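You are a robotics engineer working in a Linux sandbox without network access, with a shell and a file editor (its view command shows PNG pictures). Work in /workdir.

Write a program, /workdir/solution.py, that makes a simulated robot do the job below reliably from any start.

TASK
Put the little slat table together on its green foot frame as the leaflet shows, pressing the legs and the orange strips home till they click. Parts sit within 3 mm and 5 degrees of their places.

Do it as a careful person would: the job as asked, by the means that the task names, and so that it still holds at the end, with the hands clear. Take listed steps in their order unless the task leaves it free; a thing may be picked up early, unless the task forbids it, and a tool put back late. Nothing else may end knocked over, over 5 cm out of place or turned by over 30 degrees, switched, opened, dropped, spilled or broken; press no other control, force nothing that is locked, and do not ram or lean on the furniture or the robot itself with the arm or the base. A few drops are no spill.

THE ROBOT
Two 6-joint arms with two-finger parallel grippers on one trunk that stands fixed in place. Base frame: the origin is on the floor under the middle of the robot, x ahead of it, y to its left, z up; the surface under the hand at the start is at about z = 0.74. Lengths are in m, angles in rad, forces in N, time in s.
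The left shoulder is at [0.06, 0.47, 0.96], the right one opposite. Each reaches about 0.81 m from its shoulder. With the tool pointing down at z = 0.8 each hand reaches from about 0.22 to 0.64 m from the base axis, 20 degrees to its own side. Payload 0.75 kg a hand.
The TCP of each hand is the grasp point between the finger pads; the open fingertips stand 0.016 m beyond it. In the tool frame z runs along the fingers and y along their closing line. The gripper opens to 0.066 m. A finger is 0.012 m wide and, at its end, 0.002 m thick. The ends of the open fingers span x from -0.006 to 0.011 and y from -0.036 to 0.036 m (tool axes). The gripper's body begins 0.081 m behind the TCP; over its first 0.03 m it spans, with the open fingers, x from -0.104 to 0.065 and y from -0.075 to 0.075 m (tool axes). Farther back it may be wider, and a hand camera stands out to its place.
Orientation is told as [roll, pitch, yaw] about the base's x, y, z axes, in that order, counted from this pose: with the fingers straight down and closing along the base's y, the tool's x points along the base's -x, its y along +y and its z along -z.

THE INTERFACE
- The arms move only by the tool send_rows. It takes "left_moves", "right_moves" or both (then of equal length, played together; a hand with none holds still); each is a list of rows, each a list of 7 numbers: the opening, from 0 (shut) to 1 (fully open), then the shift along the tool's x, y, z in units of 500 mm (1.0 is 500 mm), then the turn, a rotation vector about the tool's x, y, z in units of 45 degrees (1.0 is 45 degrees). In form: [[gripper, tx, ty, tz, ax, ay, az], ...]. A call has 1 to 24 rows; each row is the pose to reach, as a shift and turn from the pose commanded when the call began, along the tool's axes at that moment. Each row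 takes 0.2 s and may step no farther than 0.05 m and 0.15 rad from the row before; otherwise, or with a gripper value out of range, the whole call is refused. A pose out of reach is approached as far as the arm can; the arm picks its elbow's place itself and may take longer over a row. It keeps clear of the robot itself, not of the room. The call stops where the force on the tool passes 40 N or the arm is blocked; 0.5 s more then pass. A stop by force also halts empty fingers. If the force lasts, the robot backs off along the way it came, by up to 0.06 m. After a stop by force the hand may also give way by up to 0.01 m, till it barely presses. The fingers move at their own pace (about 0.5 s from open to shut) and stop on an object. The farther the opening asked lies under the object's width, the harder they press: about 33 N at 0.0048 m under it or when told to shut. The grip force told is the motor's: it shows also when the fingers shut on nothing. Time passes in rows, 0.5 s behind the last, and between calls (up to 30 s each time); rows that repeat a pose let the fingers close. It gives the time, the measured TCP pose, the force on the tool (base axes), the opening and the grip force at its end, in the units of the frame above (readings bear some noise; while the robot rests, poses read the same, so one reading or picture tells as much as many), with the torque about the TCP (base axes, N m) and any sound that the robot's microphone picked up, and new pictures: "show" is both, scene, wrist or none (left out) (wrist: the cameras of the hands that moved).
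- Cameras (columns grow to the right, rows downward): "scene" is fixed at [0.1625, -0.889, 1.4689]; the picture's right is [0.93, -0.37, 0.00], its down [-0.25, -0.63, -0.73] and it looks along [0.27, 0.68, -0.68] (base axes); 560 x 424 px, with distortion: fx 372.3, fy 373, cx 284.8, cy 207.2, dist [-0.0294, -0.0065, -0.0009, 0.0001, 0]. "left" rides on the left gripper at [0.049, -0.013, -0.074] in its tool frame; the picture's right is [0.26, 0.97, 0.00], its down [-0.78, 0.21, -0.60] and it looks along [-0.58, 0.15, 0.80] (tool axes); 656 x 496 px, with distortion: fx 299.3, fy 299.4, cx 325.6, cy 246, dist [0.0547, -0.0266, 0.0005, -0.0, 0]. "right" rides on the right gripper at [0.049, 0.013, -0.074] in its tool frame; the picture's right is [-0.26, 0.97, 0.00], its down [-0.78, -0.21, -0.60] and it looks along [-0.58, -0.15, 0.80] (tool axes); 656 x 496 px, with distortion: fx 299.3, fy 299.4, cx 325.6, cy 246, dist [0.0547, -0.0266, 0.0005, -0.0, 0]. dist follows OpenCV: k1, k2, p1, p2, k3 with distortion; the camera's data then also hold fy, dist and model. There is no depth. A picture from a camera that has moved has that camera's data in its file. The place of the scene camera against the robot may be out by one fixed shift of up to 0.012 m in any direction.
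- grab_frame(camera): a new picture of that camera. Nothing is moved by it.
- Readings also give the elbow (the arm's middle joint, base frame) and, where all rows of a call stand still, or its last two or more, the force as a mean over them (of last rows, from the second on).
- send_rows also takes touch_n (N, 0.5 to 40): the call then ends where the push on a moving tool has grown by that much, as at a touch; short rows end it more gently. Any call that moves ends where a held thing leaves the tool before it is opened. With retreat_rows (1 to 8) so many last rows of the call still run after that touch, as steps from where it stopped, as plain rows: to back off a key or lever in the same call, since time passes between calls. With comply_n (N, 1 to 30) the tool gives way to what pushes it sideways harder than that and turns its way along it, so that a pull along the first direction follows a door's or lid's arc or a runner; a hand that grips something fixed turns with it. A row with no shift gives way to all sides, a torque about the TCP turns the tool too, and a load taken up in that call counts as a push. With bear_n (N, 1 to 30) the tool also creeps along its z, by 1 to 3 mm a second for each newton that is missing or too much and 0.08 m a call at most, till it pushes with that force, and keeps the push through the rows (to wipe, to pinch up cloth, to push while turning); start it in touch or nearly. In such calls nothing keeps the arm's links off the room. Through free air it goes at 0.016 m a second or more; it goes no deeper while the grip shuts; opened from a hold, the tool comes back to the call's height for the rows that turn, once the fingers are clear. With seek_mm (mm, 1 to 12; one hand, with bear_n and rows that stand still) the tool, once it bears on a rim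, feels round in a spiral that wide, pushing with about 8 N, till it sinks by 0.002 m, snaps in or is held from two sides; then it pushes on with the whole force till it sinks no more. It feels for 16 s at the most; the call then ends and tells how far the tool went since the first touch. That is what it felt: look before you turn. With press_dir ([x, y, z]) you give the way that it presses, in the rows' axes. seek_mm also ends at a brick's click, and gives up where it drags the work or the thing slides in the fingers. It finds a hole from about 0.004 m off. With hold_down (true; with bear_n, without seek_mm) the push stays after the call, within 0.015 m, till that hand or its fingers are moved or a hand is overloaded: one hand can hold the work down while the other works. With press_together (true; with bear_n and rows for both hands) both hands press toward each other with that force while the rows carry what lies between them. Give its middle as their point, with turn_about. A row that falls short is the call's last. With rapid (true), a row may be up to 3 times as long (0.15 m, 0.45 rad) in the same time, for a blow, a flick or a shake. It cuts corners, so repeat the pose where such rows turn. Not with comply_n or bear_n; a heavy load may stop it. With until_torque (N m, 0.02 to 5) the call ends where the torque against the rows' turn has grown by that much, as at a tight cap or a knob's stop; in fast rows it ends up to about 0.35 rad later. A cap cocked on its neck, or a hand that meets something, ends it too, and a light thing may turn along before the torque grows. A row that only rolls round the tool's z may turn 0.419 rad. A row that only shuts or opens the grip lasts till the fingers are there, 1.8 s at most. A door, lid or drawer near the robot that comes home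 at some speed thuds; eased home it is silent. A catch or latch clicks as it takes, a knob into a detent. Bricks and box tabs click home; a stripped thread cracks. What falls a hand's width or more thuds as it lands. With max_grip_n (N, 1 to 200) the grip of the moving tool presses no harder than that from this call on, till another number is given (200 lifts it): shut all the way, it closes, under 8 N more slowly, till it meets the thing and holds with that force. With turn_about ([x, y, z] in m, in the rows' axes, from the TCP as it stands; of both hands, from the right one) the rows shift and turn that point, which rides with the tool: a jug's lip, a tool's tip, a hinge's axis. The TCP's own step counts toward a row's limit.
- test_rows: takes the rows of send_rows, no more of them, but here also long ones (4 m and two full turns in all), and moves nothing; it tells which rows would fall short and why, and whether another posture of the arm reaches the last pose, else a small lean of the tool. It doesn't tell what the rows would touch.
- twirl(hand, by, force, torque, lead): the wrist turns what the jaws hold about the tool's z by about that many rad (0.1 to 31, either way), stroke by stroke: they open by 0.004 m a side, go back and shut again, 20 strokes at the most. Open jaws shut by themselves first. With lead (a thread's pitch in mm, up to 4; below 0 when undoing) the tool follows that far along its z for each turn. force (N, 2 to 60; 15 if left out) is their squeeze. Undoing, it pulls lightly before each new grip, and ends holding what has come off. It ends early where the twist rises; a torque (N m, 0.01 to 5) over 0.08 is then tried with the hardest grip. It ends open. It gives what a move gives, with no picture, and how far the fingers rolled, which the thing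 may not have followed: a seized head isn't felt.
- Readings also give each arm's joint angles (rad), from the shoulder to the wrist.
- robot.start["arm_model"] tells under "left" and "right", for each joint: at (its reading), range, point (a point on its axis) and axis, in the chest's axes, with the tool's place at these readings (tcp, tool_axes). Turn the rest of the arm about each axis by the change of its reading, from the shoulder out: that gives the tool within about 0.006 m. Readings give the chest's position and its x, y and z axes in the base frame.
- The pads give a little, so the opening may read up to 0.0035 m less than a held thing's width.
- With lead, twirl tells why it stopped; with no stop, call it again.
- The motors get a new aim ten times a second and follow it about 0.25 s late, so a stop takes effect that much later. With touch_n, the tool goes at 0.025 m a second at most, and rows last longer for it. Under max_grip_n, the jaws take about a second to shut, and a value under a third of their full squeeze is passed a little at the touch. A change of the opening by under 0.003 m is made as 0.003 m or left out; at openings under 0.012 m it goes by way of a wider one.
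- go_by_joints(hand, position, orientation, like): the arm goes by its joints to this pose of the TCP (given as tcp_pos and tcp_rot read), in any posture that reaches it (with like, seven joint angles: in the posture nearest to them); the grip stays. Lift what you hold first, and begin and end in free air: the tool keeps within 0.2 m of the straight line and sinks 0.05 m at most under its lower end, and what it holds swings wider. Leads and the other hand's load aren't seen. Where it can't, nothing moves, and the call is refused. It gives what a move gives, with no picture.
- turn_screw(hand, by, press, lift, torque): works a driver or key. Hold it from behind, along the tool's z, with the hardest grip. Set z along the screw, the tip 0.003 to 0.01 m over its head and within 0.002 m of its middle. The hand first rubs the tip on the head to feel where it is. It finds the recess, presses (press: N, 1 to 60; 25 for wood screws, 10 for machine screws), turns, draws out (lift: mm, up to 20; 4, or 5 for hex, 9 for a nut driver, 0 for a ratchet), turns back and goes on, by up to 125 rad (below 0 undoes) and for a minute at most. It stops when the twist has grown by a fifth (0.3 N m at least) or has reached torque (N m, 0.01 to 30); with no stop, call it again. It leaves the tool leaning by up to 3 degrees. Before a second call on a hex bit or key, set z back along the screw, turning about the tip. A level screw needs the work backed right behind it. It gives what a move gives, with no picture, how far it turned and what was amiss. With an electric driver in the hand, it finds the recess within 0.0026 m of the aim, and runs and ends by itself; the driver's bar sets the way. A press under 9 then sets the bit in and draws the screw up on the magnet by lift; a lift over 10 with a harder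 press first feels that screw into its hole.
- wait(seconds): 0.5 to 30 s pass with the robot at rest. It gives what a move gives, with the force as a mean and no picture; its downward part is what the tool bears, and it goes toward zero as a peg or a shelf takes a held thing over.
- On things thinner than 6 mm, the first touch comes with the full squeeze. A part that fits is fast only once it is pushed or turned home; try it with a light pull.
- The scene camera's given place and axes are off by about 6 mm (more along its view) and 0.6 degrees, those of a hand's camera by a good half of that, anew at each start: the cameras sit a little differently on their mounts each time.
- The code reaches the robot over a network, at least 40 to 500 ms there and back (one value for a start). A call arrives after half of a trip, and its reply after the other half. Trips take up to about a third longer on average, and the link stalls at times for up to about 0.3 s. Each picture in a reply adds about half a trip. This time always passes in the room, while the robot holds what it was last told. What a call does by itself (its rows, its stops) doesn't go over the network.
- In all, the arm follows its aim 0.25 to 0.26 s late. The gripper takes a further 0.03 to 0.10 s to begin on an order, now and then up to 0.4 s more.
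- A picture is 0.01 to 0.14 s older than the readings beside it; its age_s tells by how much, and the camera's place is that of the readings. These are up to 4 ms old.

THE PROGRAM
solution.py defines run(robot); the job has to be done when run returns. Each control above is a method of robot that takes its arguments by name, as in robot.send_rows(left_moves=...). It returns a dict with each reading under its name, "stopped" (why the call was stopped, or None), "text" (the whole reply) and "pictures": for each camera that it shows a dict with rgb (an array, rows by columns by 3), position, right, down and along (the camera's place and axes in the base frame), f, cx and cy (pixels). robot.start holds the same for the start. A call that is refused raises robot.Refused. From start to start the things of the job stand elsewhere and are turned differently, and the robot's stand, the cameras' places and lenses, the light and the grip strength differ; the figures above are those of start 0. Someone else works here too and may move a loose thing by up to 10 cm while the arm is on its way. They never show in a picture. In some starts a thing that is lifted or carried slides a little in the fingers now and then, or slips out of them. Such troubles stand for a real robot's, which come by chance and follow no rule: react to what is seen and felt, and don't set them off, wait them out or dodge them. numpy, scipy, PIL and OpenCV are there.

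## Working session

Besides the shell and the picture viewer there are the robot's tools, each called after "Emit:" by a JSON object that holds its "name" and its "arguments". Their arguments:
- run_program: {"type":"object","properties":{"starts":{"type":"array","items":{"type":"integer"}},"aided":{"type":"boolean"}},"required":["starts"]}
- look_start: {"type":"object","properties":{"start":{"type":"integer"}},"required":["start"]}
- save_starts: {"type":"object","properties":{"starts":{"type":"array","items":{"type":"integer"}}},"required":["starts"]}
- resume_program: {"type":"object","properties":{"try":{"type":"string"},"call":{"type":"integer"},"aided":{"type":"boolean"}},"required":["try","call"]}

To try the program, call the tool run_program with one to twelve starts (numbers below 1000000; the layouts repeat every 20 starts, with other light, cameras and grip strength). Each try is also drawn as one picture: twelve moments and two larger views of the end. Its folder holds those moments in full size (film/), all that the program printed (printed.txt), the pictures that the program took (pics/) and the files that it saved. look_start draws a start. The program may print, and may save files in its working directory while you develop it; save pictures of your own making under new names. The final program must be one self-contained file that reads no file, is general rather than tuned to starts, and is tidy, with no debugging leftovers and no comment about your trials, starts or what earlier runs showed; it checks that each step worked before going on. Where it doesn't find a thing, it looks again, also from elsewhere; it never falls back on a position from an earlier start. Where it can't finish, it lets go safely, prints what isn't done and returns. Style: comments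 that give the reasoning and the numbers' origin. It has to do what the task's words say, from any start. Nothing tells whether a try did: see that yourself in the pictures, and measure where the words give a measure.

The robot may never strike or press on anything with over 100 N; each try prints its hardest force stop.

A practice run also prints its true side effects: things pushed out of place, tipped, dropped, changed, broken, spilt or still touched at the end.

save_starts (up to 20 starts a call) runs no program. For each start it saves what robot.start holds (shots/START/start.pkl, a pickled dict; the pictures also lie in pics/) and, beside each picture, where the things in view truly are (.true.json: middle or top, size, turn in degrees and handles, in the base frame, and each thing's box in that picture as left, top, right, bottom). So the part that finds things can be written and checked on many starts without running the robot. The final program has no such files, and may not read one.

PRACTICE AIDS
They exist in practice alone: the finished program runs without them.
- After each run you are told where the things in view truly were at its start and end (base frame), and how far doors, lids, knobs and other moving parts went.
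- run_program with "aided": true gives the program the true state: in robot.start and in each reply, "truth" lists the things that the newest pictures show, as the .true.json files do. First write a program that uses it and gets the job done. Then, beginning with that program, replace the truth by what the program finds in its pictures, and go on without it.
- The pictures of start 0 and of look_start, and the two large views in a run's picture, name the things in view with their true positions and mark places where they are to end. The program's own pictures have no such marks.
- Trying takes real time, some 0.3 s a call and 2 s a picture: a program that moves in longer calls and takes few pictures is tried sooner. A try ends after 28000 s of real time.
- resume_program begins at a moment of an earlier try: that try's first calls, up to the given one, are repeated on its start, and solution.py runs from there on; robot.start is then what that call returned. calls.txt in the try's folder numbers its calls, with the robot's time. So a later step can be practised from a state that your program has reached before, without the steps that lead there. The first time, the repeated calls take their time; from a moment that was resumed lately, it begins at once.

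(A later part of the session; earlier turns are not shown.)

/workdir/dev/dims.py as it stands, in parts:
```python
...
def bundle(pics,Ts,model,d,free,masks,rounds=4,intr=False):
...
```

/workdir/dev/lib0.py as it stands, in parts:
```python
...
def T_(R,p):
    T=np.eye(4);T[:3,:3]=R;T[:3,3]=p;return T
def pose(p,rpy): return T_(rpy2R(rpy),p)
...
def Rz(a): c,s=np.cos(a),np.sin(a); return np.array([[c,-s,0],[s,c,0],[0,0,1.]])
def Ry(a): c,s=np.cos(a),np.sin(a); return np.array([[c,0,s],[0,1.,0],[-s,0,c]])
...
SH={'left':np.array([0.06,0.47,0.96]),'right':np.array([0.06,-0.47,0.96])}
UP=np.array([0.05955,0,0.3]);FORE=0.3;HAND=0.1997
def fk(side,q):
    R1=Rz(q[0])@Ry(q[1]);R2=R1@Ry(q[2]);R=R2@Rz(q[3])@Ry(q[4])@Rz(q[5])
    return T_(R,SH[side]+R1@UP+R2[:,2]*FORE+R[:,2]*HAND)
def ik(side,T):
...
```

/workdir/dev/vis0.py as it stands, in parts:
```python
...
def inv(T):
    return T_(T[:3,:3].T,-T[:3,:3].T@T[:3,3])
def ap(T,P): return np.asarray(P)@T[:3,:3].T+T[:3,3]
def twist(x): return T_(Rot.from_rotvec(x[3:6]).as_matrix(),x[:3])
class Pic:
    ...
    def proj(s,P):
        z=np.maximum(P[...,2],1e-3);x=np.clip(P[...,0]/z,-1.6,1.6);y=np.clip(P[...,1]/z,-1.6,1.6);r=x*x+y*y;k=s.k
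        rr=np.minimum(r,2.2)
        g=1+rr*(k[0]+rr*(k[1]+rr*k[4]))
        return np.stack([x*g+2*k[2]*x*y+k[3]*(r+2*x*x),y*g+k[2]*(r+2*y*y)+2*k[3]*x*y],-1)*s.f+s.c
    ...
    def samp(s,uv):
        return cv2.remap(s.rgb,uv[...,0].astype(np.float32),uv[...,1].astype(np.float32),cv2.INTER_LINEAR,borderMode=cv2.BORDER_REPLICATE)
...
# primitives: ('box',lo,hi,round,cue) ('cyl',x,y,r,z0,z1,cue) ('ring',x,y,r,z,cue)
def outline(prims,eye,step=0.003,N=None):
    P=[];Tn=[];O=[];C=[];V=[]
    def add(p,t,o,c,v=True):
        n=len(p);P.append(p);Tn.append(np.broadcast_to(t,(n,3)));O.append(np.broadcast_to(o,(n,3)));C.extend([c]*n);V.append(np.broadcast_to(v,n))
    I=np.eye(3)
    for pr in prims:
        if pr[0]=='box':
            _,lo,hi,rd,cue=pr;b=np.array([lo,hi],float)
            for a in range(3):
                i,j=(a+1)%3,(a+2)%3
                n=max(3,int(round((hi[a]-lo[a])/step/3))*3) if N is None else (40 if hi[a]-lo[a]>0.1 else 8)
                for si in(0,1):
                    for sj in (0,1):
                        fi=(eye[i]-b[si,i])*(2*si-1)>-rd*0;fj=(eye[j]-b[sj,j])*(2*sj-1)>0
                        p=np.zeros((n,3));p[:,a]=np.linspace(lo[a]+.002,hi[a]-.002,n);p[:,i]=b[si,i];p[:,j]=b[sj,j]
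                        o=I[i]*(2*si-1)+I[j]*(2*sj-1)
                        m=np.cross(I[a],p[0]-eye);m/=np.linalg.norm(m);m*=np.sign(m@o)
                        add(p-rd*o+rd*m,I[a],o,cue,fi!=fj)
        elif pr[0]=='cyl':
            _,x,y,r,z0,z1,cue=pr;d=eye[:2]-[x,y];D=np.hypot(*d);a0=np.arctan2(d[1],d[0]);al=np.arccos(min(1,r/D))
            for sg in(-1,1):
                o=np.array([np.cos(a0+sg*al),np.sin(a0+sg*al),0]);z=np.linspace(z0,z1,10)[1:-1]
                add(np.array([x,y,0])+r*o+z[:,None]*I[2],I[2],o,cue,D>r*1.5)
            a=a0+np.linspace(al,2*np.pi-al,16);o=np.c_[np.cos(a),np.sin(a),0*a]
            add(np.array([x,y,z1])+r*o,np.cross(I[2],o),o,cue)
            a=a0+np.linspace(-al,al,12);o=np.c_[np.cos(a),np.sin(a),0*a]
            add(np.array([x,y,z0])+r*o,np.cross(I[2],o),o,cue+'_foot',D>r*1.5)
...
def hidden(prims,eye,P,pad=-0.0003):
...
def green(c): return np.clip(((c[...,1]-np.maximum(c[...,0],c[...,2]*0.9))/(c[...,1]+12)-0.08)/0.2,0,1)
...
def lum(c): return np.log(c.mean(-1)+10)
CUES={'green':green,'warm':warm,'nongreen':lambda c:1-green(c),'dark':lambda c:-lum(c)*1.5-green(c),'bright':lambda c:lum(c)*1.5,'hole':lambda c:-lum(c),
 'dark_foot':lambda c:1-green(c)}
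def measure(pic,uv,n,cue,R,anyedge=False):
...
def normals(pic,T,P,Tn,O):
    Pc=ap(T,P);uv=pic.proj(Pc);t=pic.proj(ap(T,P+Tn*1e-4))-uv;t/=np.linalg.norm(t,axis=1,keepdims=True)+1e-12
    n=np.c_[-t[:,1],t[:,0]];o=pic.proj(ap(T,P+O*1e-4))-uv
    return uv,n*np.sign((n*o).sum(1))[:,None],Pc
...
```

```bash
cd /workdir; cat > dev/vis1.py <<'E'
from vis0 import *
def frame(d):
    p=[('box',(-d['sx'],-d['cw'],0),(d['sx'],d['cw'],d['ct']),d['rd'],'green')]
    for sx in(-1,1):
        p.append(('box',(sx*d['sx']-d['bw'],-d['bl'],0),(sx*d['sx']+d['bw'],d['bl'],d['bt']),d['rd'],'green'))
        for sy in(-1,1):
            p.append(('cyl',sx*d['sx'],sy*d['sy'],d['sr'],d['bt'],d['sh'],'dark'))
    return p
DF=dict(sx=.095,sy=.068,cw=.011,ct=.012,bw=.013,bl=.1,bt=.012,rd=.0013,sr=.013,sh=.034)
SCALE={'dark':0.002,'dark_foot':0.004,'hole':0.003,'bright':0.002}
def candidates(pic,uv,n,cue,R,K=3):
    s=np.arange(-R-4,R+4.01,0.5);t=np.c_[-n[:,1],n[:,0]]*0.8
    line=s[None,:,None]*n[:,None]
    prof=(pic.samp(uv[:,None]+line)+pic.samp((uv+t)[:,None]+line)+pic.samp((uv-t)[:,None]+line))/3
    sc=np.zeros(prof.shape[:2],np.float32)
    for c in set(cue): sc[cue==c]=CUES[c](prof[cue==c])
    f=lambda a,k:cv2.filter2D(a,-1,np.array([k],np.float32),borderType=cv2.BORDER_REPLICATE)
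    st=f(sc,np.array([1,1,1,1,0,0,0,-1,-1,-1,-1])/4)
    g=np.linalg.norm(f(prof,np.array([-1,-2,-1.5,0,1.5,2,1])/4.5),axis=-1)
    a,b,c=g[:,6:-8],g[:,7:-7],g[:,8:-6]
    peak=(b>a)&(b>=c)&(b>4)
    off=s[7:-7]+0.5*np.clip(0.5*(a-c)/np.minimum(a-2*b+c,-1e-6),-.5,.5)
    q=np.where(peak,np.clip(st[:,7:-7]/0.5,0,1)*b/(b+8),0)
    i=np.argsort(-q*np.exp(-0.5*(off/R)**2),1)[:,:K];r=np.arange(len(i))[:,None]
    return off[r,i],q[r,i]
def samples(pic,prims,T,mask=None,N=None,step=0.003):
    eye=inv(T)[:3,3];P,Tn,O,C,V=outline(prims,eye,step,N=N)
    uv,n,Pc=normals(pic,T,P,Tn,O)
    ok=V&~hidden(prims,eye,P)&(Pc[:,2]>0.02)&(uv>4).all(1)&(uv<[pic.w-5,pic.h-5]).all(1)&np.isin(C,list(CUES))
    if mask is not None: ok&=~mask[np.clip(uv[:,1],0,pic.h-1).astype(int),np.clip(uv[:,0],0,pic.w-1).astype(int)]
    idx=np.flatnonzero(ok)
    lim=np.array([SCALE.get(c,1) for c in C[idx]])*pic.f[0]/Pc[idx,2]
    return idx,P[idx],uv[idx],n[idx],C[idx],eye,lim
def observe(pic,prims,T,R,mask=None,N=None):
    idx,P,uv,n,C,eye,lim=samples(pic,prims,T,mask,N)
    off,q=candidates(pic,uv,n,C,R)
    i=np.argmax(q/(1+(off/1.0)**2),1);r=np.arange(len(i));off=off[r,i];g=(q[r,i]>0.2)&(np.abs(off)<R)
    return idx[g],(uv+off[:,None]*n)[g],n[g],P[g],eye,len(idx),C[g]
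def fit(pic,prims,T,Rs=(24,12,6,3,2),mask=None):
    for R in Rs:
        idx,P,uv,n,C,eye,lim=samples(pic,prims,T,mask)
        if len(idx)<10: return T,9,0,1
        off,q=candidates(pic,uv,n,C,R);q=q*(np.maximum(lim,2)>=R*0.9)[:,None];ar=np.arange(len(P))
        for sg in (0.6*R,0.45*R,0.3*R,0.2*R,0.2*R):
            res=lambda x:((pic.proj(ap(T@twist(x),P))-uv)*n).sum(1)
            r=res(np.zeros(6));J=np.stack([(res(e*1e-6)-r)/1e-6 for e in np.eye(6)],1)
            rr=r[:,None]-off;W=q/(1+(rr/sg)**2)**2;i=W.argmax(1);r=rr[ar,i];w=W[ar,i]
            H=J.T@(J*w[:,None])+np.diag([1/.02**2]*3+[1/.05**2]*3)*R*R
            T=T@twist(-np.linalg.solve(H,J.T@(w*r)))
    g=q[ar,i]>.2
    return T,np.median(np.abs(r[g])) if g.any() else 9,((np.abs(r)<1)&g).sum(),len(idx)
def coarse(pic,prims,T,mask,cue='green',span=0.06,step=0.006,yaws=(-.15,-.07,0,.07,.15),zs=(-.02,0,.02),top=4):
    img=CUES[cue](pic.rgb).astype(np.float32);val=np.ones_like(img)
    if mask is not None: val[mask]=0
    img=cv2.GaussianBlur((img-.5)*val,(0,0),3)
    eye=inv(T)[:3,3];P,Tn,O,C,V=outline([p for p in prims if p[0]=='box'],eye,0.01);ok=V&~hidden(prims,eye,P)
    P,O=P[ok],O[ok].copy();O[:,2]=0;Q=np.vstack([P-O*.008,P+O*.008]);sg=np.r_[np.ones(len(P)),-np.ones(len(P))]
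    g=np.arange(-span,span+1e-6,step);G=np.array([[x,y,z] for x in g for y in g for z in zs]);out=[]
    for a in yaws:
        Pc=ap(T,(Q@Rz(a).T)[None]+G[:,None]);uv=pic.proj(Pc).astype(np.float32)
        v=cv2.remap(img,uv[...,0],uv[...,1],cv2.INTER_LINEAR);sc=np.minimum(v[:,:len(P)],.5).sum(1)-v[:,len(P):].sum(1)+0.5*(v[:,:len(P)].sum(1))
        out+=[(sc[i],a,G[i]) for i in np.argsort(-sc)[:10]]
    out.sort(key=lambda o:-o[0]);res=[]
    for o in out:
        if all(np.linalg.norm(o[2]-p[2])+abs(o[1]-p[1])*.1>0.02 for p in res): res.append(o)
    return [T@T_(Rz(a),g) for s,a,g in res[:top]]
def fmask(side):
    m=np.zeros((496,656),np.uint8)
    a=np.array([[0,310],[215,200],[245,232],[190,496],[0,496]]);b=np.array([[408,150],[656,170],[656,496],[560,496],[408,198]])
    for p in(a,b): cv2.fillPoly(m,[p],1)
    return (m if side=='right' else m[:,::-1]).astype(bool)
E
cat > dev/a3.py <<'E'
import sys;sys.path.insert(0,'dev')
from vis1 import *
from lib0 import *
import pickle,time
np.set_printoptions(precision=1,suppress=True,linewidth=200,sign=' ',floatmode='fixed')
for run in sys.argv[1:]:
    L=pickle.load(open(f'runs/{run}/log.pkl','rb'))
    fr=eval(open(f'runs/{run}/printed.txt').readline())
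    W=T_(Rz(np.radians(fr['yaw'])),[*fr['centre'][:2],.74]);out=[]
    for k,(side,cmd,r) in enumerate(L):
        if side not in r['pictures']: continue
        p=Pic(r['pictures'][side]);m=fmask(side)
        fs=[fit(p,frame(DF),T,mask=m) for T in coarse(p,frame(DF),inv(p.T)@W,m)]
        T,e,n,tot=max(fs,key=lambda f:f[2]/(f[3]+100));D=W@inv(T)
        if len(out)%4==0: print(k,side,round(e,2),n,tot,(D[:3,3]-p.T[:3,3])*1000,np.degrees(Rot.from_matrix(D[:3,:3]@p.T[:3,:3].T).as_rotvec()))
        out.append(dict(k=k,side=side,T=T,e=e,n=n,tot=tot,W=W))
    print(sorted(round(o['n']/o['tot'],2) for o in out)[:12])
    pickle.dump(out,open(f'runs/{run}/fits.pkl','wb'))
E
time python3 dev/a3.py 005_start9 005_start19
```

```text
2 right 0.48 203 437 [ 2.6 -5.8  6.4] [-2.2 -0.7  2.7]
6 right 0.63 246 444 [  6.1  14.0   1.9] [-3.7  0.9  2.9]
10 right 0.47 221 449 [ 4.6 -5.6  4.8] [-1.8 -0.9  2.9]
14 right 0.67 240 405 [-2.7  9.6  5.1] [-3.1 -0.8  2.7]
18 right 0.42 363 563 [ 1.1 -7.9 11.1] [-2.8 -0.6  3.0]
22 right 0.55 241 439 [-7.0 -0.5  3.5] [-3.2 -1.8  1.8]
26 right 0.59 218 445 [-6.1 11.5  1.4] [-3.6 -0.9  1.4]
31 right 0.39 193 362 [-3.9 -1.6  5.7] [-2.5 -0.6  2.6]
35 right 0.48 191 320 [ 2.0 -5.9  6.9] [-1.3  0.8  2.7]
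39 right 0.41 197 338 [-1.4 -3.0  5.4] [-2.2 -0.3  2.7]
43 right 0.46 192 334 [ 0.6 -5.1  6.1] [-1.5  0.3  2.8]
50 left 0.73 210 426 [-4.4  0.6 -5.0] [-0.7  1.0 -1.9]
54 left 0.45 222 415 [-2.6 -3.0 -1.5] [-2.1 -0.2 -1.0]
59 left 0.61 361 557 [-2.4  2.2  0.5] [-3.3 -1.0 -0.8]
63 left 0.53 215 417 [ -3.4 -10.8  -0.5] [ 0.4  0.0 -1.2]
67 left 0.22 206 385 [ -3.8 -15.3  10.2] [ 0.4  0.6 -0.7]
71 left 0.61 288 530 [-12.1  -0.1  12.7] [-0.6 -1.9 -0.1]
75 left 0.59 216 395 [ 1.7 -8.6  2.1] [-0.8  1.7 -1.4]
80 left 0.31 171 373 [-11.4 -14.5  18.3] [-0.2  1.8 -0.0]
84 left 0.66 169 370 [ -3.8 -12.9  -2.8] [ 0.5 -0.2 -0.9]
88 left 0.38 159 364 [-10.6 -21.1  24.3] [ 1.0  3.0  0.6]
92 left 0.36 163 370 [ -9.7 -19.9  22.4] [ 0.8  2.7  0.5]
[np.float64(0.44), np.float64(0.44), np.float64(0.44), np.float64(0.44), np.float64(0.44), np.float64(0.44), np.float64(0.45), np.float64(0.45), np.float64(0.45), np.float64(0.46), np.float64(0.46), np.float64(0.46)]
2 right 0.63 271 521 [ 1.2  4.7 -0.9] [ 1.5  0.6  0.4]
6 right 0.54 229 488 [ 2.4  0.1 -1.2] [ 1.8  0.6  1.3]
10 right 0.55 222 447 [-4.3 10.7  5.4] [ 0.8 -0.7 -0.9]
14 right 0.62 204 501 [ -4.9   4.4 -10.2] [ 0.0 -0.3 -0.0]
18 right 0.34 177 398 [-40.8 -11.5   8.6] [ 1.9 -1.1  1.7]
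22 right 0.59 188 415 [ 8.3  4.5 -1.3] [-0.8  2.3  0.8]
26 right 0.72 182 389 [ 6.5  9.3  1.8] [-0.1  1.5  0.5]
31 right 0.39 176 383 [-4.8  0.1  9.3] [ 3.0  1.2  0.9]
35 right 0.5 183 401 [-1.7 11.5 16.9] [ 1.0  2.7  0.1]
39 right 0.72 174 370 [ 5.1  5.9 -1.7] [ 1.2  1.6  0.4]
43 right 0.42 167 374 [-7.2 -1.5  4.6] [ 3.5  0.3  1.2]
50 left 0.52 191 428 [  0.8 -14.0  14.5] [ 1.5  1.9  1.5]
54 left 0.47 241 455 [ 4.9  0.6  1.4] [ 1.5  0.7  1.6]
58 left 0.48 306 528 [ 5.4  4.1  1.1] [ 0.3  1.3  0.6]
62 left 0.56 262 453 [ 4.6 -3.0  6.2] [ 1.3  1.6  0.8]
66 left 0.73 164 324 [ 0.7  5.9 -1.4] [ 0.3 -0.1  0.2]
70 left 0.59 295 520 [ 7.8  1.4  0.3] [ 0.4  1.7  0.6]
74 left 0.45 244 408 [ 7.6 -4.5 -0.2] [ 1.7  2.7  0.5]
79 left 0.47 190 346 [ 0.7  0.5 -0.4] [ 1.6  0.2  0.5]
83 left 0.48 187 336 [ 1.0  0.3 -0.5] [ 1.6  0.1  0.6]
87 left 0.57 184 324 [ 1.7  0.4 -0.3] [ 1.5  0.4  0.8]
91 left 0.53 180 332 [ 1.3  0.1 -0.3] [ 1.6  0.3  0.7]
[np.float64(0.39), np.float64(0.41), np.float64(0.41), np.float64(0.41), np.float64(0.43), np.float64(0.44), np.float64(0.44), np.float64(0.44), np.float64(0.45), np.float64(0.45), np.float64(0.45), np.float64(0.45)]
real	0m49.371s
user	0m47.888s
sys	0m1.786s
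```

```bash
cd /workdir; cat > dev/a4.py <<'E'
import sys;sys.path.insert(0,'dev')
from vis1 import *
import vis1,dims,pickle
dims.observe=vis1.observe
def drawres(pic,prims,T,mask,sc=2,mag=8):
    im=cv2.resize(pic.rgb[:,:,::-1].astype(np.uint8),None,fx=sc,fy=sc,interpolation=cv2.INTER_CUBIC)
    idx,m,n,P,eye,tot,C=observe(pic,prims,T,3,mask);uv=pic.proj(ap(T,P))
    f=lambda u:tuple(np.round(((u+.5)*sc-.5)*8).astype(int))
    for a,b in zip(uv,m): cv2.line(im,f(a),f(a+(b-a)*mag),(0,0,255),1,cv2.LINE_AA,3);cv2.circle(im,f(a),8,(255,0,255),-1,cv2.LINE_AA,3)
    return im
if __name__=='__main__':
  for run in ['005_start9','005_start19']:
    L=pickle.load(open(f'runs/{run}/log.pkl','rb'));F=pickle.load(open(f'runs/{run}/fits.pkl','rb'))
    for side in ['right','left']:
        G=[f for f in F if f['side']==side][:26];G=sorted(G,key=lambda f:-f['n'])[:12]
        pics=[Pic(L[f['k']][2]['pictures'][side]) for f in G];Ts=[f['T'] for f in G];m=fmask(side)
        d,Ts=dims.bundle(pics,Ts,frame,DF,['cw','bw','bl','bt','rd','sr','sh','sy'],[m]*len(pics),rounds=3,intr=True)
        if side=='right': cv2.imwrite(f'v/a_{run}.png',drawres(pics[0],frame(DF),fit(pics[0],frame(DF),Ts[0],(3,2),m)[0],m))
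  cv2.imwrite('v/a.png',np.hstack([cv2.imread(f'v/a_{r}.png')[:800,150:1150] for r in ['005_start9','005_start19']]))
E
time python3 dev/a4.py
```

```text
{'sx': 95.0, 'sy': 68.01, 'cw': 9.87, 'ct': 12.0, 'bw': 12.47, 'bl': 98.93, 'bt': 9.0, 'rd': 2.85, 'sr': 12.0, 'sh': 30.44} intr f(1e-3),cx,cy,bias [ 2.12 -0.84  2.2   0.19] med 0.409084215876795
{'sx': 95.0, 'sy': 68.17, 'cw': 10.62, 'ct': 12.0, 'bw': 13.09, 'bl': 99.5, 'bt': 9.02, 'rd': 1.62, 'sr': 12.7, 'sh': 30.34} intr f(1e-3),cx,cy,bias [ 8.93 -0.87  0.91 -0.4 ] med 0.46610577587186325
{'sx': 95.0, 'sy': 68.04, 'cw': 10.77, 'ct': 12.0, 'bw': 12.82, 'bl': 99.91, 'bt': 10.71, 'rd': 1.77, 'sr': 12.71, 'sh': 31.16} intr f(1e-3),cx,cy,bias [ 4.77 -1.1  -1.37 -0.5 ] med 0.368402852362004
{'sx': 95.0, 'sy': 67.91, 'cw': 10.9, 'ct': 12.0, 'bw': 13.04, 'bl': 99.98, 'bt': 10.74, 'rd': 2.92, 'sr': 12.72, 'sh': 31.75} intr f(1e-3),cx,cy,bias [ 3.27 -0.24  0.18 -0.42] med 0.33081937573513986
real	0m15.896s
user	0m18.289s
sys	0m0.264s
```

View /workdir/v/a.png

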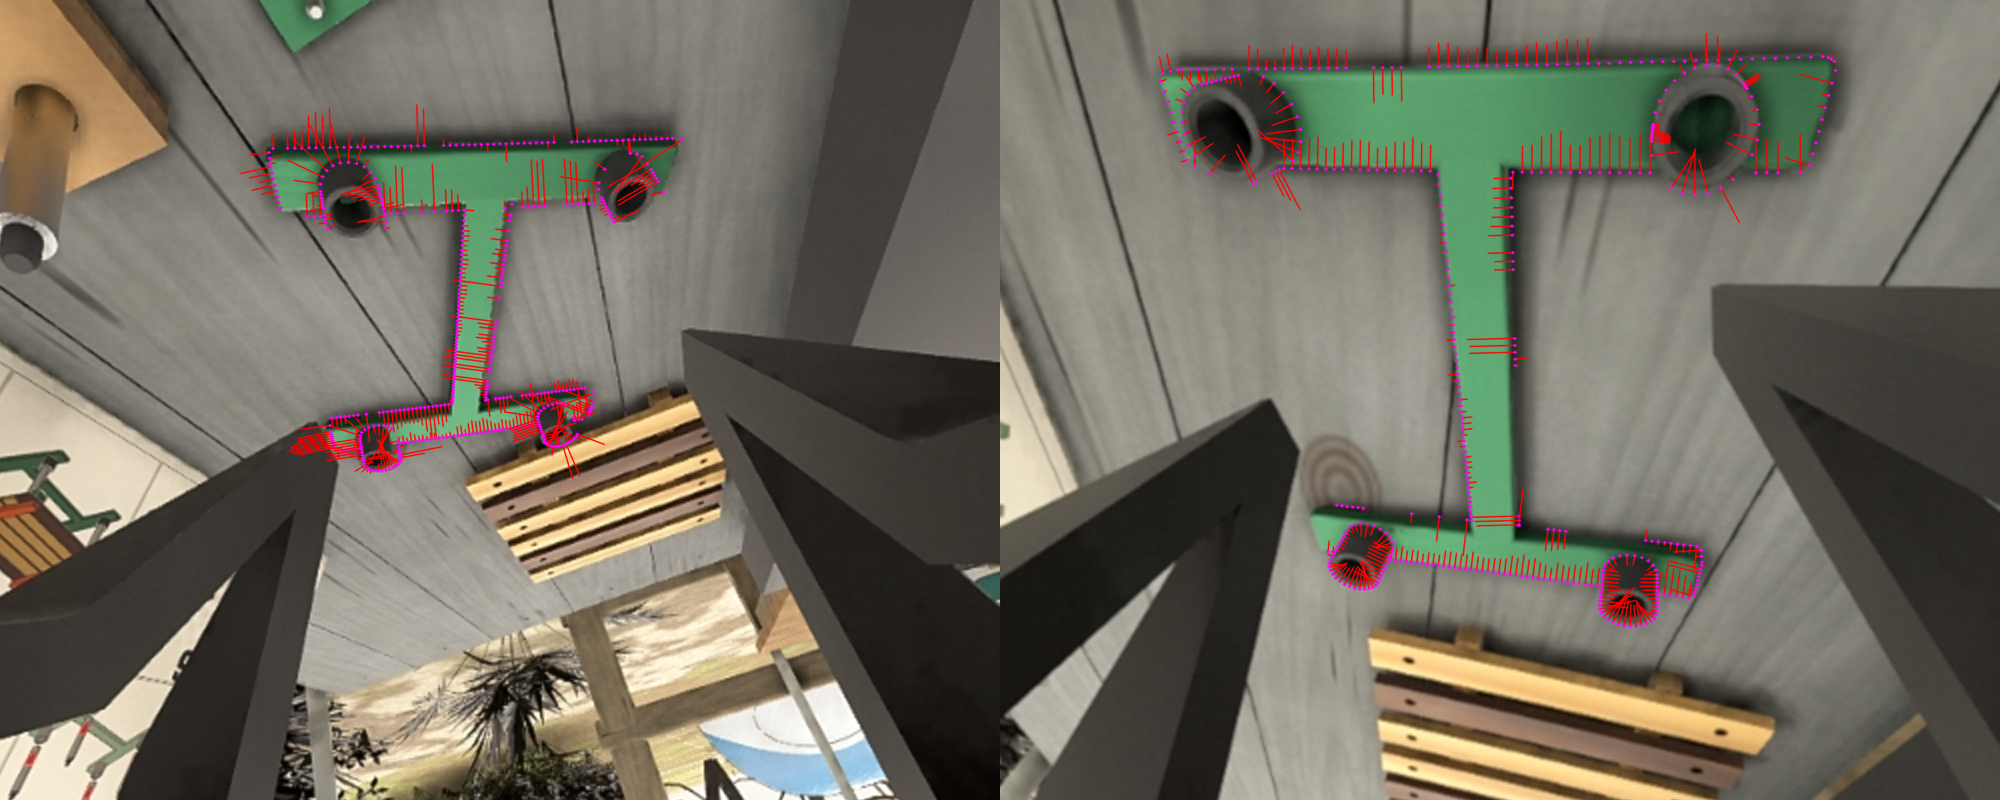

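```bash
cd /workdir; python3 - <<'E'
import re
s=open('dev/vis0.py').read()
s=s.replace("""                        add(p-rd*o+rd*m,I[a],o,cue,fi!=fj)
""","""                        topedge=(i==2 and si==1) or (j==2 and sj==1)
                        if fi and fj and topedge:
                            add(p-rd*o*G['cr'],I[a],o*[1,1,-1],'crease',True)
                        else: add(p-rd*o+rd*m,I[a],o,cue if topedge or a==2 else cue+'_low',fi!=fj)
""")
s=s.replace("def outline(","G={'cr':0.3}\ndef outline(")
s=s.replace("'dark_foot':lambda c:1-green(c)}","'dark_foot':lambda c:1-green(c),'green_low':green,'warm_low':warm,'crease':lambda c:lum(c)*2,'bore':lambda c:-lum(c)}")
open('dev/vis0.py','w').write(s)
s=open('dev/vis1.py').read()
s=s.replace("SCALE={","SCALE={'crease':0.003,'bore':0.0015,")
s=s.replace("p.append(('cyl',sx*d['sx'],sy*d['sy'],d['sr'],d['bt'],d['sh'],'dark'))","p.append(('cyl',sx*d['sx'],sy*d['sy'],d['sr'],d['bt'],d['sh'],'dark'));p.append(('ring',sx*d['sx'],sy*d['sy'],d['br'],d['bz'],'bore'))")
s=s.replace("sh=.034)","sh=.034,br=.0085,bz=.032)").replace("(d['sx'],d['cw'],d['ct'])","(d['sx'],d['cw'],d['bt'])")
s=s.replace("g=(q[r,i]>0.2)&(np.abs(off)<R)","g=(q[r,i]>0.2)&(np.abs(off)<R)&~np.char.endswith(C,'_low')")
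s=s.replace("ar=np.arange(len(P))\n","ar=np.arange(len(P))\n        if R<10: q=q*~np.char.endswith(C,'_low')[:,None]\n")
s=s.replace("((np.abs(r)<1)&g).sum(),len(idx)","((np.abs(r)<1)&g).sum(),(~np.char.endswith(C,'_low')).sum()")
s=s.replace("ok=V&~hidden(prims,eye,P)&(Pc","ok=V&(~hidden(prims,eye,P)|(C=='bore'))&(Pc")
s=s.replace("0.01);ok=V&~hidden(prims,eye,P)","0.01);ok=V&~hidden(prims,eye,P)&(C!='crease')")
open('dev/vis1.py','w').write(s)
s=open('dev/a4.py').read()
s=s.replace("Ts=[f['T'] for f in G];m=fmask(side)","m=fmask(side);Ts=[fit(p,frame(DF),f['T'],(6,4,3),m)[0] for p,f in zip(pics,G)]").replace("['cw','bw','bl','bt','rd','sr','sh','sy']","['cw','bw','bl','rd','sr','sh','sy','br','bz']")
open('dev/a4.py','w').write(s)
E
time python3 dev/a4.py
```

```text
{'sx': 95.0, 'sy': 68.03, 'cw': 10.16, 'ct': 12.0, 'bw': 12.43, 'bl': 98.66, 'bt': 12.0, 'rd': -0.42, 'sr': 11.97, 'sh': 34.21, 'br': 8.95, 'bz': 34.45} intr f(1e-3),cx,cy,bias [ 1.05 -0.37 -1.89  0.17] med 0.4229191733305311
{'sx': 95.0, 'sy': 68.1, 'cw': 10.68, 'ct': 12.0, 'bw': 13.13, 'bl': 99.08, 'bt': 12.0, 'rd': 1.27, 'sr': 12.02, 'sh': 34.75, 'br': 8.91, 'bz': 34.55} intr f(1e-3),cx,cy,bias [ 0.37 -0.7  -2.2   0.06] med 0.3989922784349781
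{'sx': 95.0, 'sy': 68.06, 'cw': 11.14, 'ct': 12.0, 'bw': 12.79, 'bl': 99.62, 'bt': 12.0, 'rd': 2.35, 'sr': 12.14, 'sh': 32.91, 'br': 8.93, 'bz': 34.21} intr f(1e-3),cx,cy,bias [ 0.73 -0.61 -0.91 -0.04] med 0.2959564671742329
{'sx': 95.0, 'sy': 67.97, 'cw': 10.8, 'ct': 12.0, 'bw': 13.28, 'bl': 99.86, 'bt': 12.0, 'rd': 1.93, 'sr': 12.02, 'sh': 35.21, 'br': 8.31, 'bz': 33.91} intr f(1e-3),cx,cy,bias [-4.56 -0.3  -1.39 -0.05] med 0.3376978078135909
real	0m20.612s
user	0m22.979s
sys	0m0.260s
```

View /workdir/v/a.png

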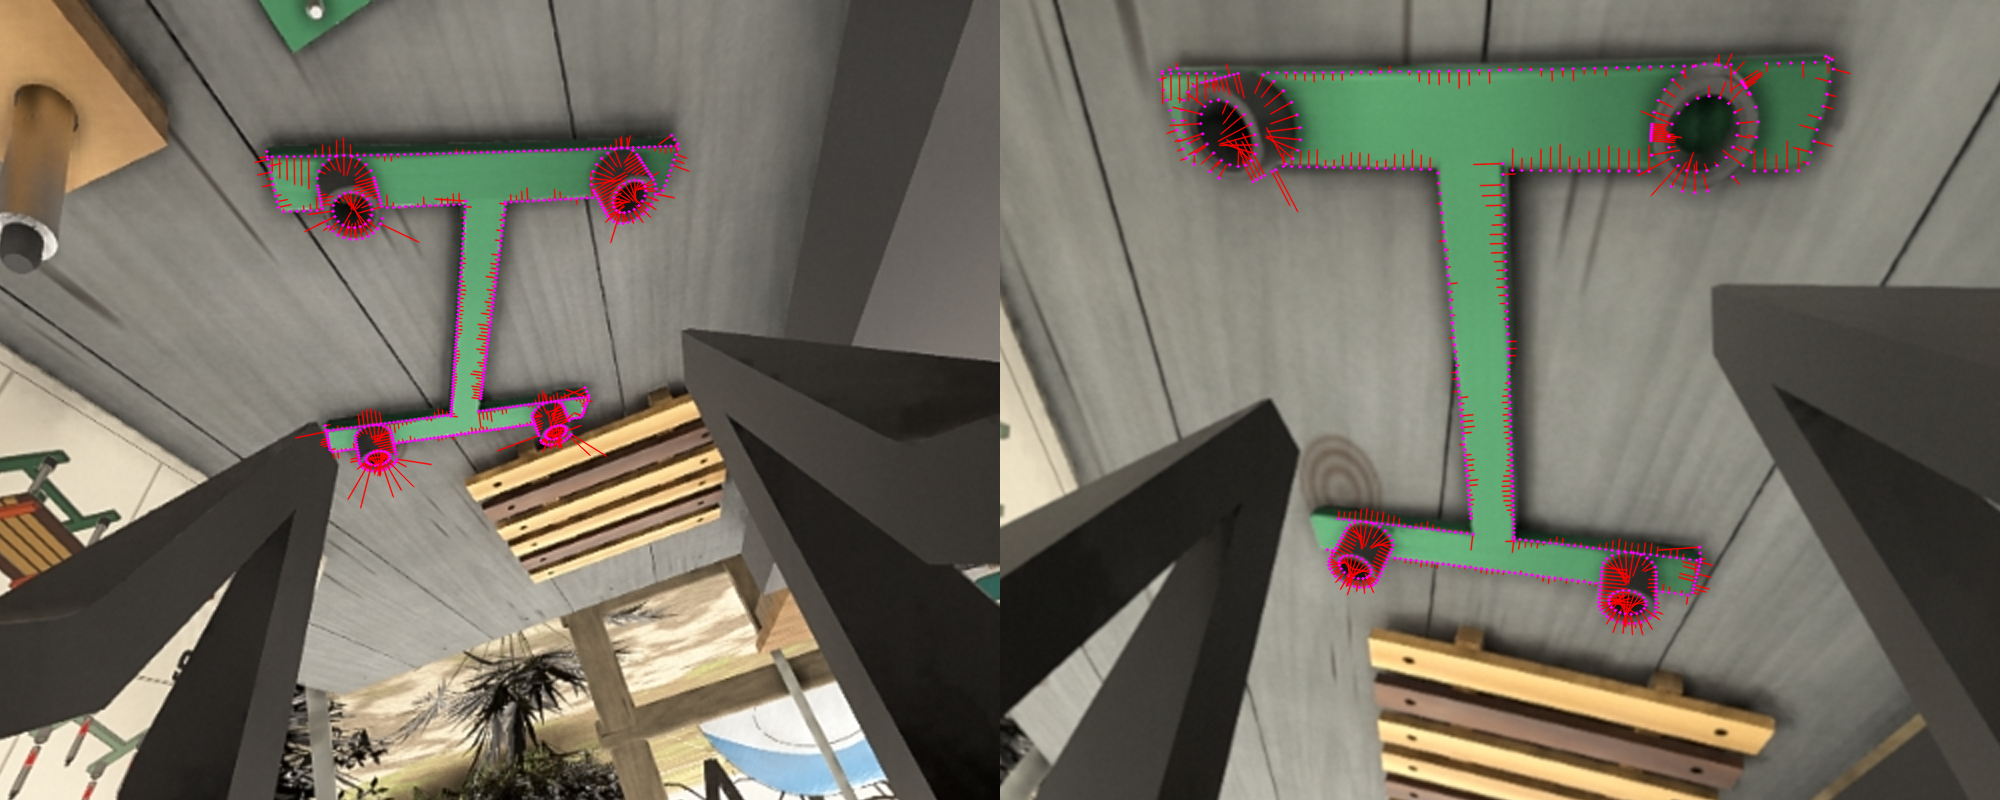

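```bash
cd /workdir; sed -i 's/^DF=.*/DF=dict(sx=.095,sy=.068,cw=.011,ct=.012,bw=.013,bl=.1,bt=.012,rd=.002,sr=.012,sh=.034,br=.0087,bz=.034)/' dev/vis1.py; sed -i 's/if len(out)%4==0: print/if 0: print/' dev/a3.py; python3 dev/a3.py 005_start9 005_start19 | cut -c1-200; cat > dev/a5.py <<'E'
import sys;sys.path.insert(0,'dev')
from vis1 import *
from lib0 import *
from plot import *
import pickle
np.set_printoptions(precision=1,suppress=True,linewidth=200,sign=' ',floatmode='fixed')
def axes(side,q):
    R0_=Rz(q[0]);R1=R0_@Ry(q[1]);R2=R1@Ry(q[2]);R3=R2@Rz(q[3]);R4=R3@Ry(q[4])
    s=SH[side];e=s+R1@UP;w=e+R2[:,2]*FORE
    return np.array([s,s,e,w,w,w]),np.array([[0,0,1],R0_[:,1],R0_[:,1],R2[:,2],R3[:,1],R4[:,2]])
def load(run,side):
    L=pickle.load(open(f'runs/{run}/log.pkl','rb'));F=[f for f in pickle.load(open(f'runs/{run}/fits.pkl','rb')) if f['side']==side]
    out=[]
    for f in F:
        r=L[f['k']][2];M=pose(r[side+'_tcp_pos'],r[side+'_tcp_rot']);C=Pic(r['pictures'][side]).T
        out.append(dict(M=M,C=C,E=inv(M)@C,D=f['W']@inv(f['T']),f=f,cmd=L[f['k']][1],prev=L[f['k']-1][1],r=r))
    return out
if __name__=='__main__':
  ps=[]
  for run in ['005_start9','005_start19']:
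    for side in ['right','left']:
        D=load(run,side);E=np.array([d['E'] for d in D]);print('E',E[:,:3,3].mean(0)*1000,E[:,:3,3].std(0)*1000,Rot.from_matrix([e[:3,:3]@E[0,:3,:3].T for e in E]).as_rotvec().std(0)*1000)
        Em=T_(Rot.from_matrix(E[:,:3,:3]).mean().as_matrix(),E[:,:3,3].mean(0))
        dq=np.array([ik(side,d['D']@inv(Em))-ik(side,d['C']@inv(Em)) for d in D])*1000
        good=np.array([d['f']['n']/d['f']['tot']>.55 for d in D]);print(good.sum(),len(D),np.median(dq[good],0),dq[good].std(0))
        if run=='005_start9':
            for d,x,g in list(zip(D,dq,good))[26:]: print(g,x,(d['D'][:3,3]-D[26]['D'][:3,3])*1000,(d['C'][:3,3]-D[26]['C'][:3,3])*1000,(d['cmd'][:3,3]-D[26]['cmd'][:3,3])*1000)
E
python3 dev/a5.py
```

```text
[np.float64(0.71), np.float64(0.72), np.float64(0.72), np.float64(0.72), np.float64(0.72), np.float64(0.72), np.float64(0.72), np.float64(0.73), np.float64(0.73), np.float64(0.73), np.float64(0.73), n
[np.float64(0.61), np.float64(0.61), np.float64(0.62), np.float64(0.62), np.float64(0.63), np.float64(0.63), np.float64(0.63), np.float64(0.63), np.float64(0.63), np.float64(0.64), np.float64(0.65), n
E [ 48.4  13.1 -73.9] [ 0.2  0.2  0.2] [ 0.8  0.7  0.6]
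43 43 [ 13.4   0.0 -15.2 -32.8  44.3 -26.3] [  7.9  14.8  27.9   6.3  14.5   8.4]
True [ 13.7  -6.8  -4.3 -34.2  39.6 -22.0] [ 0.0  0.0  0.0] [ 0.0  0.0  0.0] [ 0.0  0.0  0.0]
True [ 16.9  -2.4  -5.4 -38.2  31.9 -19.1] [ 0.6  2.7 -2.8] [ 1.0  1.2 -0.6] [ 3.0  0.0  0.0]
True [ 17.9  -0.2 -12.9 -36.8  40.4 -19.5] [ 3.2  4.0 -1.0] [ 3.9  1.7  0.0] [ 6.0  0.0  0.0]
True [ 21.9   2.9 -16.4 -44.8  41.7 -12.7] [ 4.7  4.6 -2.2] [ 6.1  1.2 -0.4] [ 9.0  0.0  0.0]
True [ 16.5   2.3 -19.5 -35.3  46.7 -21.1] [ 9.8  4.2 -1.2] [ 9.8  1.5 -1.0] [ 12.0   0.0   0.0]
True [ 18.2   0.1 -10.7 -40.3  36.6 -17.9] [ 9.4  4.1 -2.9] [10.0  1.8 -1.0] [ 9.0  0.0  0.0]
True [ 14.8  -1.0 -11.4 -34.5  38.1 -23.1] [10.1  3.2 -3.5] [ 9.8  1.5 -2.5] [ 6.0  0.0  0.0]
True [ 14.7   0.0 -15.7 -34.9  42.4 -22.4] [ 7.1  3.3 -5.5] [ 6.5  1.2 -5.3] [ 3.0  0.0  0.0]
True [ 14.3  -0.2 -14.5 -34.7  41.7 -21.8] [ 4.1  3.4 -7.8] [ 3.4  1.5 -7.4] [ 0.0  0.0  0.0]
True [ 17.3   2.2 -18.4 -38.0  44.7 -19.2] [ 2.4  3.7 -8.3] [ 2.4  1.0 -7.7] [ 0.0  3.0  0.0]
True [ 20.0   2.1 -12.9 -44.8  38.0 -13.6] [ 1.0  7.6 -5.2] [ 1.7  4.9 -2.8] [ 0.0  6.0  0.0]
True [ 12.3  -0.1 -16.1 -29.1  44.6 -26.3] [ 3.6  9.3 -0.9] [ 2.7  7.7 -1.1] [ 0.0  9.0  0.0]
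True [ 13.4  -0.7 -13.2 -31.4  41.4 -25.9] [ 2.8 11.8 -1.8] [ 2.2 10.4 -1.4] [  0.0  12.0   0.0]
True [ 15.8   2.0 -18.4 -34.8  45.7 -21.6] [ 2.4 13.1 -1.8] [ 2.3 10.7 -1.4] [ 0.0  9.0  0.0]
True [ 16.3   1.7 -17.7 -36.2  44.4 -21.5] [ 1.4 11.6 -5.2] [ 1.3  9.2 -4.7] [ 0.0  6.0  0.0]
True [ 15.9   0.4 -13.9 -36.0  39.7 -21.4] [ -0.2   8.3 -11.2] [ -0.4   6.1 -10.2] [ 0.0  3.0  0.0]
True [ 16.7   3.2 -18.3 -36.9  43.1 -19.8] [ -1.2   6.3 -10.2] [-1.4  3.5 -9.1] [ 0.0  0.0  0.0]
E [ 48.5 -13.4 -73.7] [ 0.4  0.3  0.2] [ 0.7  0.9  0.7]
43 43 [  2.8  -1.0   5.6 -33.3 -27.6  34.5] [  5.1  13.6  22.6   6.1  13.1   8.3]
True [  4.7  -1.0   3.2 -35.3 -21.9  34.6] [ 0.0  0.0  0.0] [ 0.0  0.0  0.0] [ 0.0  0.0  0.0]
True [  2.0   3.3   0.0 -33.3 -23.2  31.9] [ 1.6 -3.8 -1.6] [ 1.9 -2.5 -0.4] [ 3.0  0.0  0.0]
True [  0.4   4.9  -2.3 -31.7 -20.2  30.5] [ 3.4 -4.7 -1.8] [ 4.1 -3.0 -0.6] [ 6.0  0.0  0.0]
True [ -0.3   7.2  -6.6 -30.9 -16.3  28.9] [ 7.1 -5.6 -1.0] [ 7.6 -3.3  0.1] [ 9.0  0.0  0.0]
True [  4.0   4.9  -3.0 -36.4 -19.6  37.2] [10.6 -4.2 -0.9] [10.2 -3.1  0.1] [ 12.0   0.0   0.0]
True [  2.8   3.7  -0.4 -34.5 -23.0  34.7] [10.6 -4.6 -1.3] [10.6 -3.5 -0.1] [ 9.0  0.0  0.0]
True [  5.4   0.9   2.6 -38.1 -26.2  39.9] [10.8 -3.5 -1.9] [10.3 -3.1 -1.2] [ 6.0  0.0  0.0]
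True [  4.4   3.0  -1.5 -35.9 -24.1  37.1] [ 8.1 -5.0 -2.7] [ 7.4 -3.8 -2.1] [ 3.0  0.0  0.0]
True [  0.6   7.5  -6.9 -31.7 -17.9  30.2] [ 4.3 -6.4 -4.5] [ 4.4 -4.0 -3.3] [ 0.0  0.0  0.0]
True [  3.6   5.5  -3.0 -35.8 -20.9  35.2] [ 2.9 -3.4 -6.4] [ 2.6 -2.0 -5.2] [ 0.0  3.0  0.0]
True [  0.8   8.1  -9.0 -32.4 -15.8  29.5] [ 1.1 -2.3 -5.9] [ 1.1  0.4 -5.0] [ 0.0  6.0  0.0]
True [  2.8   5.7  -3.7 -34.9 -20.0  34.5] [ 0.6  0.9 -6.4] [ 0.4  2.5 -5.3] [ 0.0  9.0  0.0]
True [  1.3   4.5  -2.8 -34.0 -20.0  31.7] [ 0.5  3.7 -6.3] [ 0.9  5.5 -5.4] [  0.0  12.0   0.0]
True [  1.5   6.3  -5.6 -33.0 -17.9  31.0] [ 1.2  4.0 -6.1] [ 1.2  6.0 -5.2] [ 0.0  9.0  0.0]
True [  1.1   6.0  -4.8 -32.5 -17.9  30.7] [ 1.7  3.0 -4.0] [ 2.0  4.9 -3.0] [ 0.0  6.0  0.0]
True [  3.1   4.6  -0.6 -34.5 -23.0  34.2] [ 2.6  1.0 -1.0] [ 2.5  2.1  0.5] [ 0.0  3.0  0.0]
True [  4.1  -0.5   6.8 -36.1 -29.5  37.0] [ 2.5 -1.1 -1.0] [ 2.7 -1.0  0.3] [ 0.0  0.0  0.0]
E [ 48.9  12.7 -74.0] [ 0.2  0.3  0.2] [ 0.8  0.8  0.6]
43 43 [-17.3   5.7   2.2  45.5 -32.8 -35.4] [ 10.4  16.4  32.3   9.5  20.4  14.2]
E [ 48.6 -12.3 -73.6] [ 0.5  0.2  0.2] [ 0.8  0.8  0.6]
43 43 [ 11.7   8.5 -11.6  -6.9  23.7   4.9] [  6.3   8.7  15.1   6.5   9.2  10.1]
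```

```bash
cd /workdir; cat > dev/a6.py <<'E'
import sys;sys.path.insert(0,'dev')
from a5 import *
from scipy.optimize import least_squares
def grav(side,q):
    P,A=axes(side,q);T=fk(side,q);w=P[3];e=P[2];s=P[0]
    ms=[(0.8,(s+e)*.5+(e-s)*.2,1),(0.35,e+(w-e)*.35,2),(0.4,e+(w-e)*.8,3),(0.7,w+(T[:3,3]-w)*.5-T[:3,0]*0.01,5)]
    return np.array([sum(np.cross(c-P[j],[0,0,-9.81*m])@A[j] for m,c,k in ms if k>=j) for j in range(6)])
def dpose(A,B): # error of B against A, object origin in camera frame
    return np.r_[B[:3,3]-A[:3,3],Rot.from_matrix(B[:3,:3]@A[:3,:3].T).as_rotvec()]
for run in ['005_start9','005_start19']:
    for side in ['right','left']:
        D=[d for d in load(run,side) if d['f']['n']>150];E=np.array([d['E'] for d in D])
        Em=T_(Rot.from_matrix(E[:,:3,:3]).mean().as_matrix(),E[:,:3,3].mean(0))
        Q=np.array([ik(side,d['C']@inv(Em)) for d in D]);TAU=np.array([grav(side,q) for q in Q]);LAG=np.array([ik(side,d['cmd'])-q for d,q in zip(D,Q)]);DIR=np.sign([ik(side,d['cmd'])-ik(side,d['prev']) for d in D])
        W=D[0]['f']['W']
        for name,X in [('const',None),('tau',TAU/10),('sgn tau',np.tanh(TAU/0.05)),('dir',DIR),('sin',np.sin(Q)),('lag',LAG*100)]:
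            def res(x,raw=False):
                out=[]
                for i,(d,q) in enumerate(zip(D,Q)):
                    qq=q+x[:6]+(0 if X is None else x[15:21]*X[i])
                    C=fk(side,qq)@Em@twist(x[6:12]);Wp=W@T_(Rz(x[14]),[x[12],x[13],0])
                    out.append(dpose(d['f']['T'],inv(C)@Wp))
                out=np.array(out)
                if raw: return out
                return np.r_[(out/[.0005,.0005,.001,.004,.004,.002]).ravel(),x[:6]/.05,x[6:9]/.003,x[9:12]/.006,x[12:15]/[.0003,.0003,.005],x[15:]/.05]
            s=least_squares(res,np.zeros(21),loss='soft_l1');r=res(s.x,True)
            print(run,side,name,round(s.cost),'mad',np.median(np.abs(r),0)*1480,'b',s.x[:6]*1000,*(('he',s.x[6:12]*1000) if X is None else ('k',s.x[15:]*1000)))
E
python3 dev/a6.py
```

```text
005_start9 right const 119 mad [ 0.3  0.5  1.1  7.9  4.0  2.1] b [  2.6   7.2  -5.5 -25.3  22.6 -33.9] he [ 1.1  0.4 -8.7  0.7 -4.0 -3.8]
005_start9 right tau 113 mad [ 0.4  0.5  0.9  8.0  4.1  2.0] b [  2.9  14.4   0.7 -25.3  23.3 -33.6] k [ -0.0  -4.8 -34.3 -48.5  30.2   2.1]
005_start9 right sgn tau 118 mad [ 0.4  0.5  1.1  8.0  4.1  1.9] b [  2.6   4.1  -3.3 -25.2  22.4 -34.7] k [ 0.0  4.1 -3.3 -0.7  0.2  0.7]
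005_start9 right dir 117 mad [ 0.3  0.5  1.1  8.2  4.1  1.9] b [  2.7   7.5  -5.2 -25.3  22.0 -34.0] k [-0.1 -0.0 -0.2  0.5 -0.2  0.2]
005_start9 right sin 111 mad [ 0.3  0.6  0.9  7.3  3.9  1.8] b [  6.5  14.0 -18.5 -25.3  27.8 -33.0] k [-3.8 -2.2  5.6  0.9 -4.1 -1.0]
005_start9 right lag 114 mad [ 0.3  0.4  1.1  8.1  4.4  1.9] b [  2.7   7.0  -5.2 -25.7  23.0 -34.3] k [-0.8  0.2  0.0  0.8  0.3 -0.3]
005_start9 left const 104 mad [ 0.3  0.5  0.5  3.5  5.1  2.2] b [ 10.0  -4.1   0.9 -36.8 -21.2  39.2] he [-3.5 -0.5  3.9 -0.2  1.9  2.7]
005_start9 left tau 97 mad [ 0.3  0.3  0.5  2.6  5.4  2.3] b [  9.5  -7.7  12.5 -36.7 -21.7  39.9] k [  0.0   3.9 -29.3 -19.7 -12.3  -6.3]
005_start9 left sgn tau 103 mad [ 0.3  0.5  0.5  3.6  5.1  2.1] b [ 10.0  -2.0   0.8 -36.8 -21.8  40.0] k [ 0.0 -2.0  0.8 -0.4 -0.4 -5.2]
005_start9 left dir 102 mad [ 0.3  0.5  0.5  3.3  5.2  2.2] b [  9.7  -4.2   1.7 -36.7 -21.6  39.4] k [-0.0 -0.3 -0.5  0.0  0.1  0.1]
005_start9 left sin 96 mad [ 0.3  0.4  0.4  2.8  5.1  2.3] b [ 17.8 -17.9   9.9 -36.5 -16.6  39.5] k [13.3  7.6  1.4 -2.8 -3.3  1.1]
005_start9 left lag 102 mad [ 0.4  0.5  0.4  3.4  5.4  1.9] b [  9.5  -5.0   2.5 -36.7 -22.1  38.8] k [ 0.0 -0.2 -0.3  0.1 -1.0  0.7]
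005_start19 right const 104 mad [ 0.3  0.4  0.7  3.0  3.4  1.8] b [-14.1  -5.2   2.8  44.3 -17.3 -37.1] he [ 0.7  1.7  9.2 -2.1  6.0  2.7]
005_start19 right tau 97 mad [ 0.3  0.3  0.7  3.1  3.3  1.8] b [-12.2 -16.3  16.4  43.9 -19.7 -37.4] k [ -0.0   7.7 -16.2  -5.3 -25.8  -4.5]
005_start19 right sgn tau 103 mad [ 0.3  0.4  0.7  3.0  4.3  1.7] b [-14.0  -2.7   1.6  44.2 -17.3 -36.7] k [ 0.0 -2.7  1.6  0.1 -0.3 -3.7]
005_start19 right dir 103 mad [ 0.3  0.4  0.6  3.0  3.6  1.8] b [-14.0  -5.7   3.4  44.3 -17.3 -37.1] k [-0.0  0.1  0.3 -0.1  0.6 -0.3]
005_start19 right sin 90 mad [ 0.3  0.3  0.7  3.0  3.1  1.5] b [-22.9 -23.8  19.0  43.5 -15.8 -38.1] k [14.7  7.6 -0.7 -3.4 -1.5  0.6]
005_start19 right lag 101 mad [ 0.4  0.3  0.7  3.3  3.9  1.8] b [-14.1  -5.9   4.2  44.6 -18.5 -37.2] k [-0.1  0.1  0.1 -1.1 -0.9 -0.3]
005_start19 left const 72 mad [ 0.3  0.3  0.4  1.9  3.1  1.9] b [ 8.8 -3.5  0.9 -8.8 20.7 -2.1] he [ 1.8  0.7  2.7  0.7  3.2  1.7]
005_start19 left tau 67 mad [ 0.3  0.2  0.5  1.4  2.9  2.0] b [ 7.7  3.6  3.4 -8.7 21.5 -1.6] k [  0.0  -5.4 -22.7 -35.6   1.1   2.0]
005_start19 left sgn tau 72 mad [ 0.3  0.3  0.4  1.8  2.9  2.0] b [ 8.5 -1.5  0.0 -8.7 20.7 -2.0] k [ 0.0 -1.5  0.0 -0.3  0.3  0.0]
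005_start19 left dir 71 mad [ 0.3  0.2  0.4  2.0  3.2  1.6] b [ 8.6 -3.1  0.4 -8.7 20.7 -2.3] k [-0.2 -0.1  0.1  0.1  0.1 -0.7]
005_start19 left sin 68 mad [ 0.3  0.3  0.3  1.9  2.9  1.9] b [ 3.3  3.9 -5.7 -8.8 18.7 -1.4] k [-5.0 -3.7  1.0  4.0  0.8 -0.7]
005_start19 left lag 72 mad [ 0.3  0.3  0.4  1.8  3.1  1.9] b [ 8.7 -3.5  0.8 -9.0 20.7 -2.4] k [-0.4  0.1  0.1 -0.5  0.2 -0.4]
```

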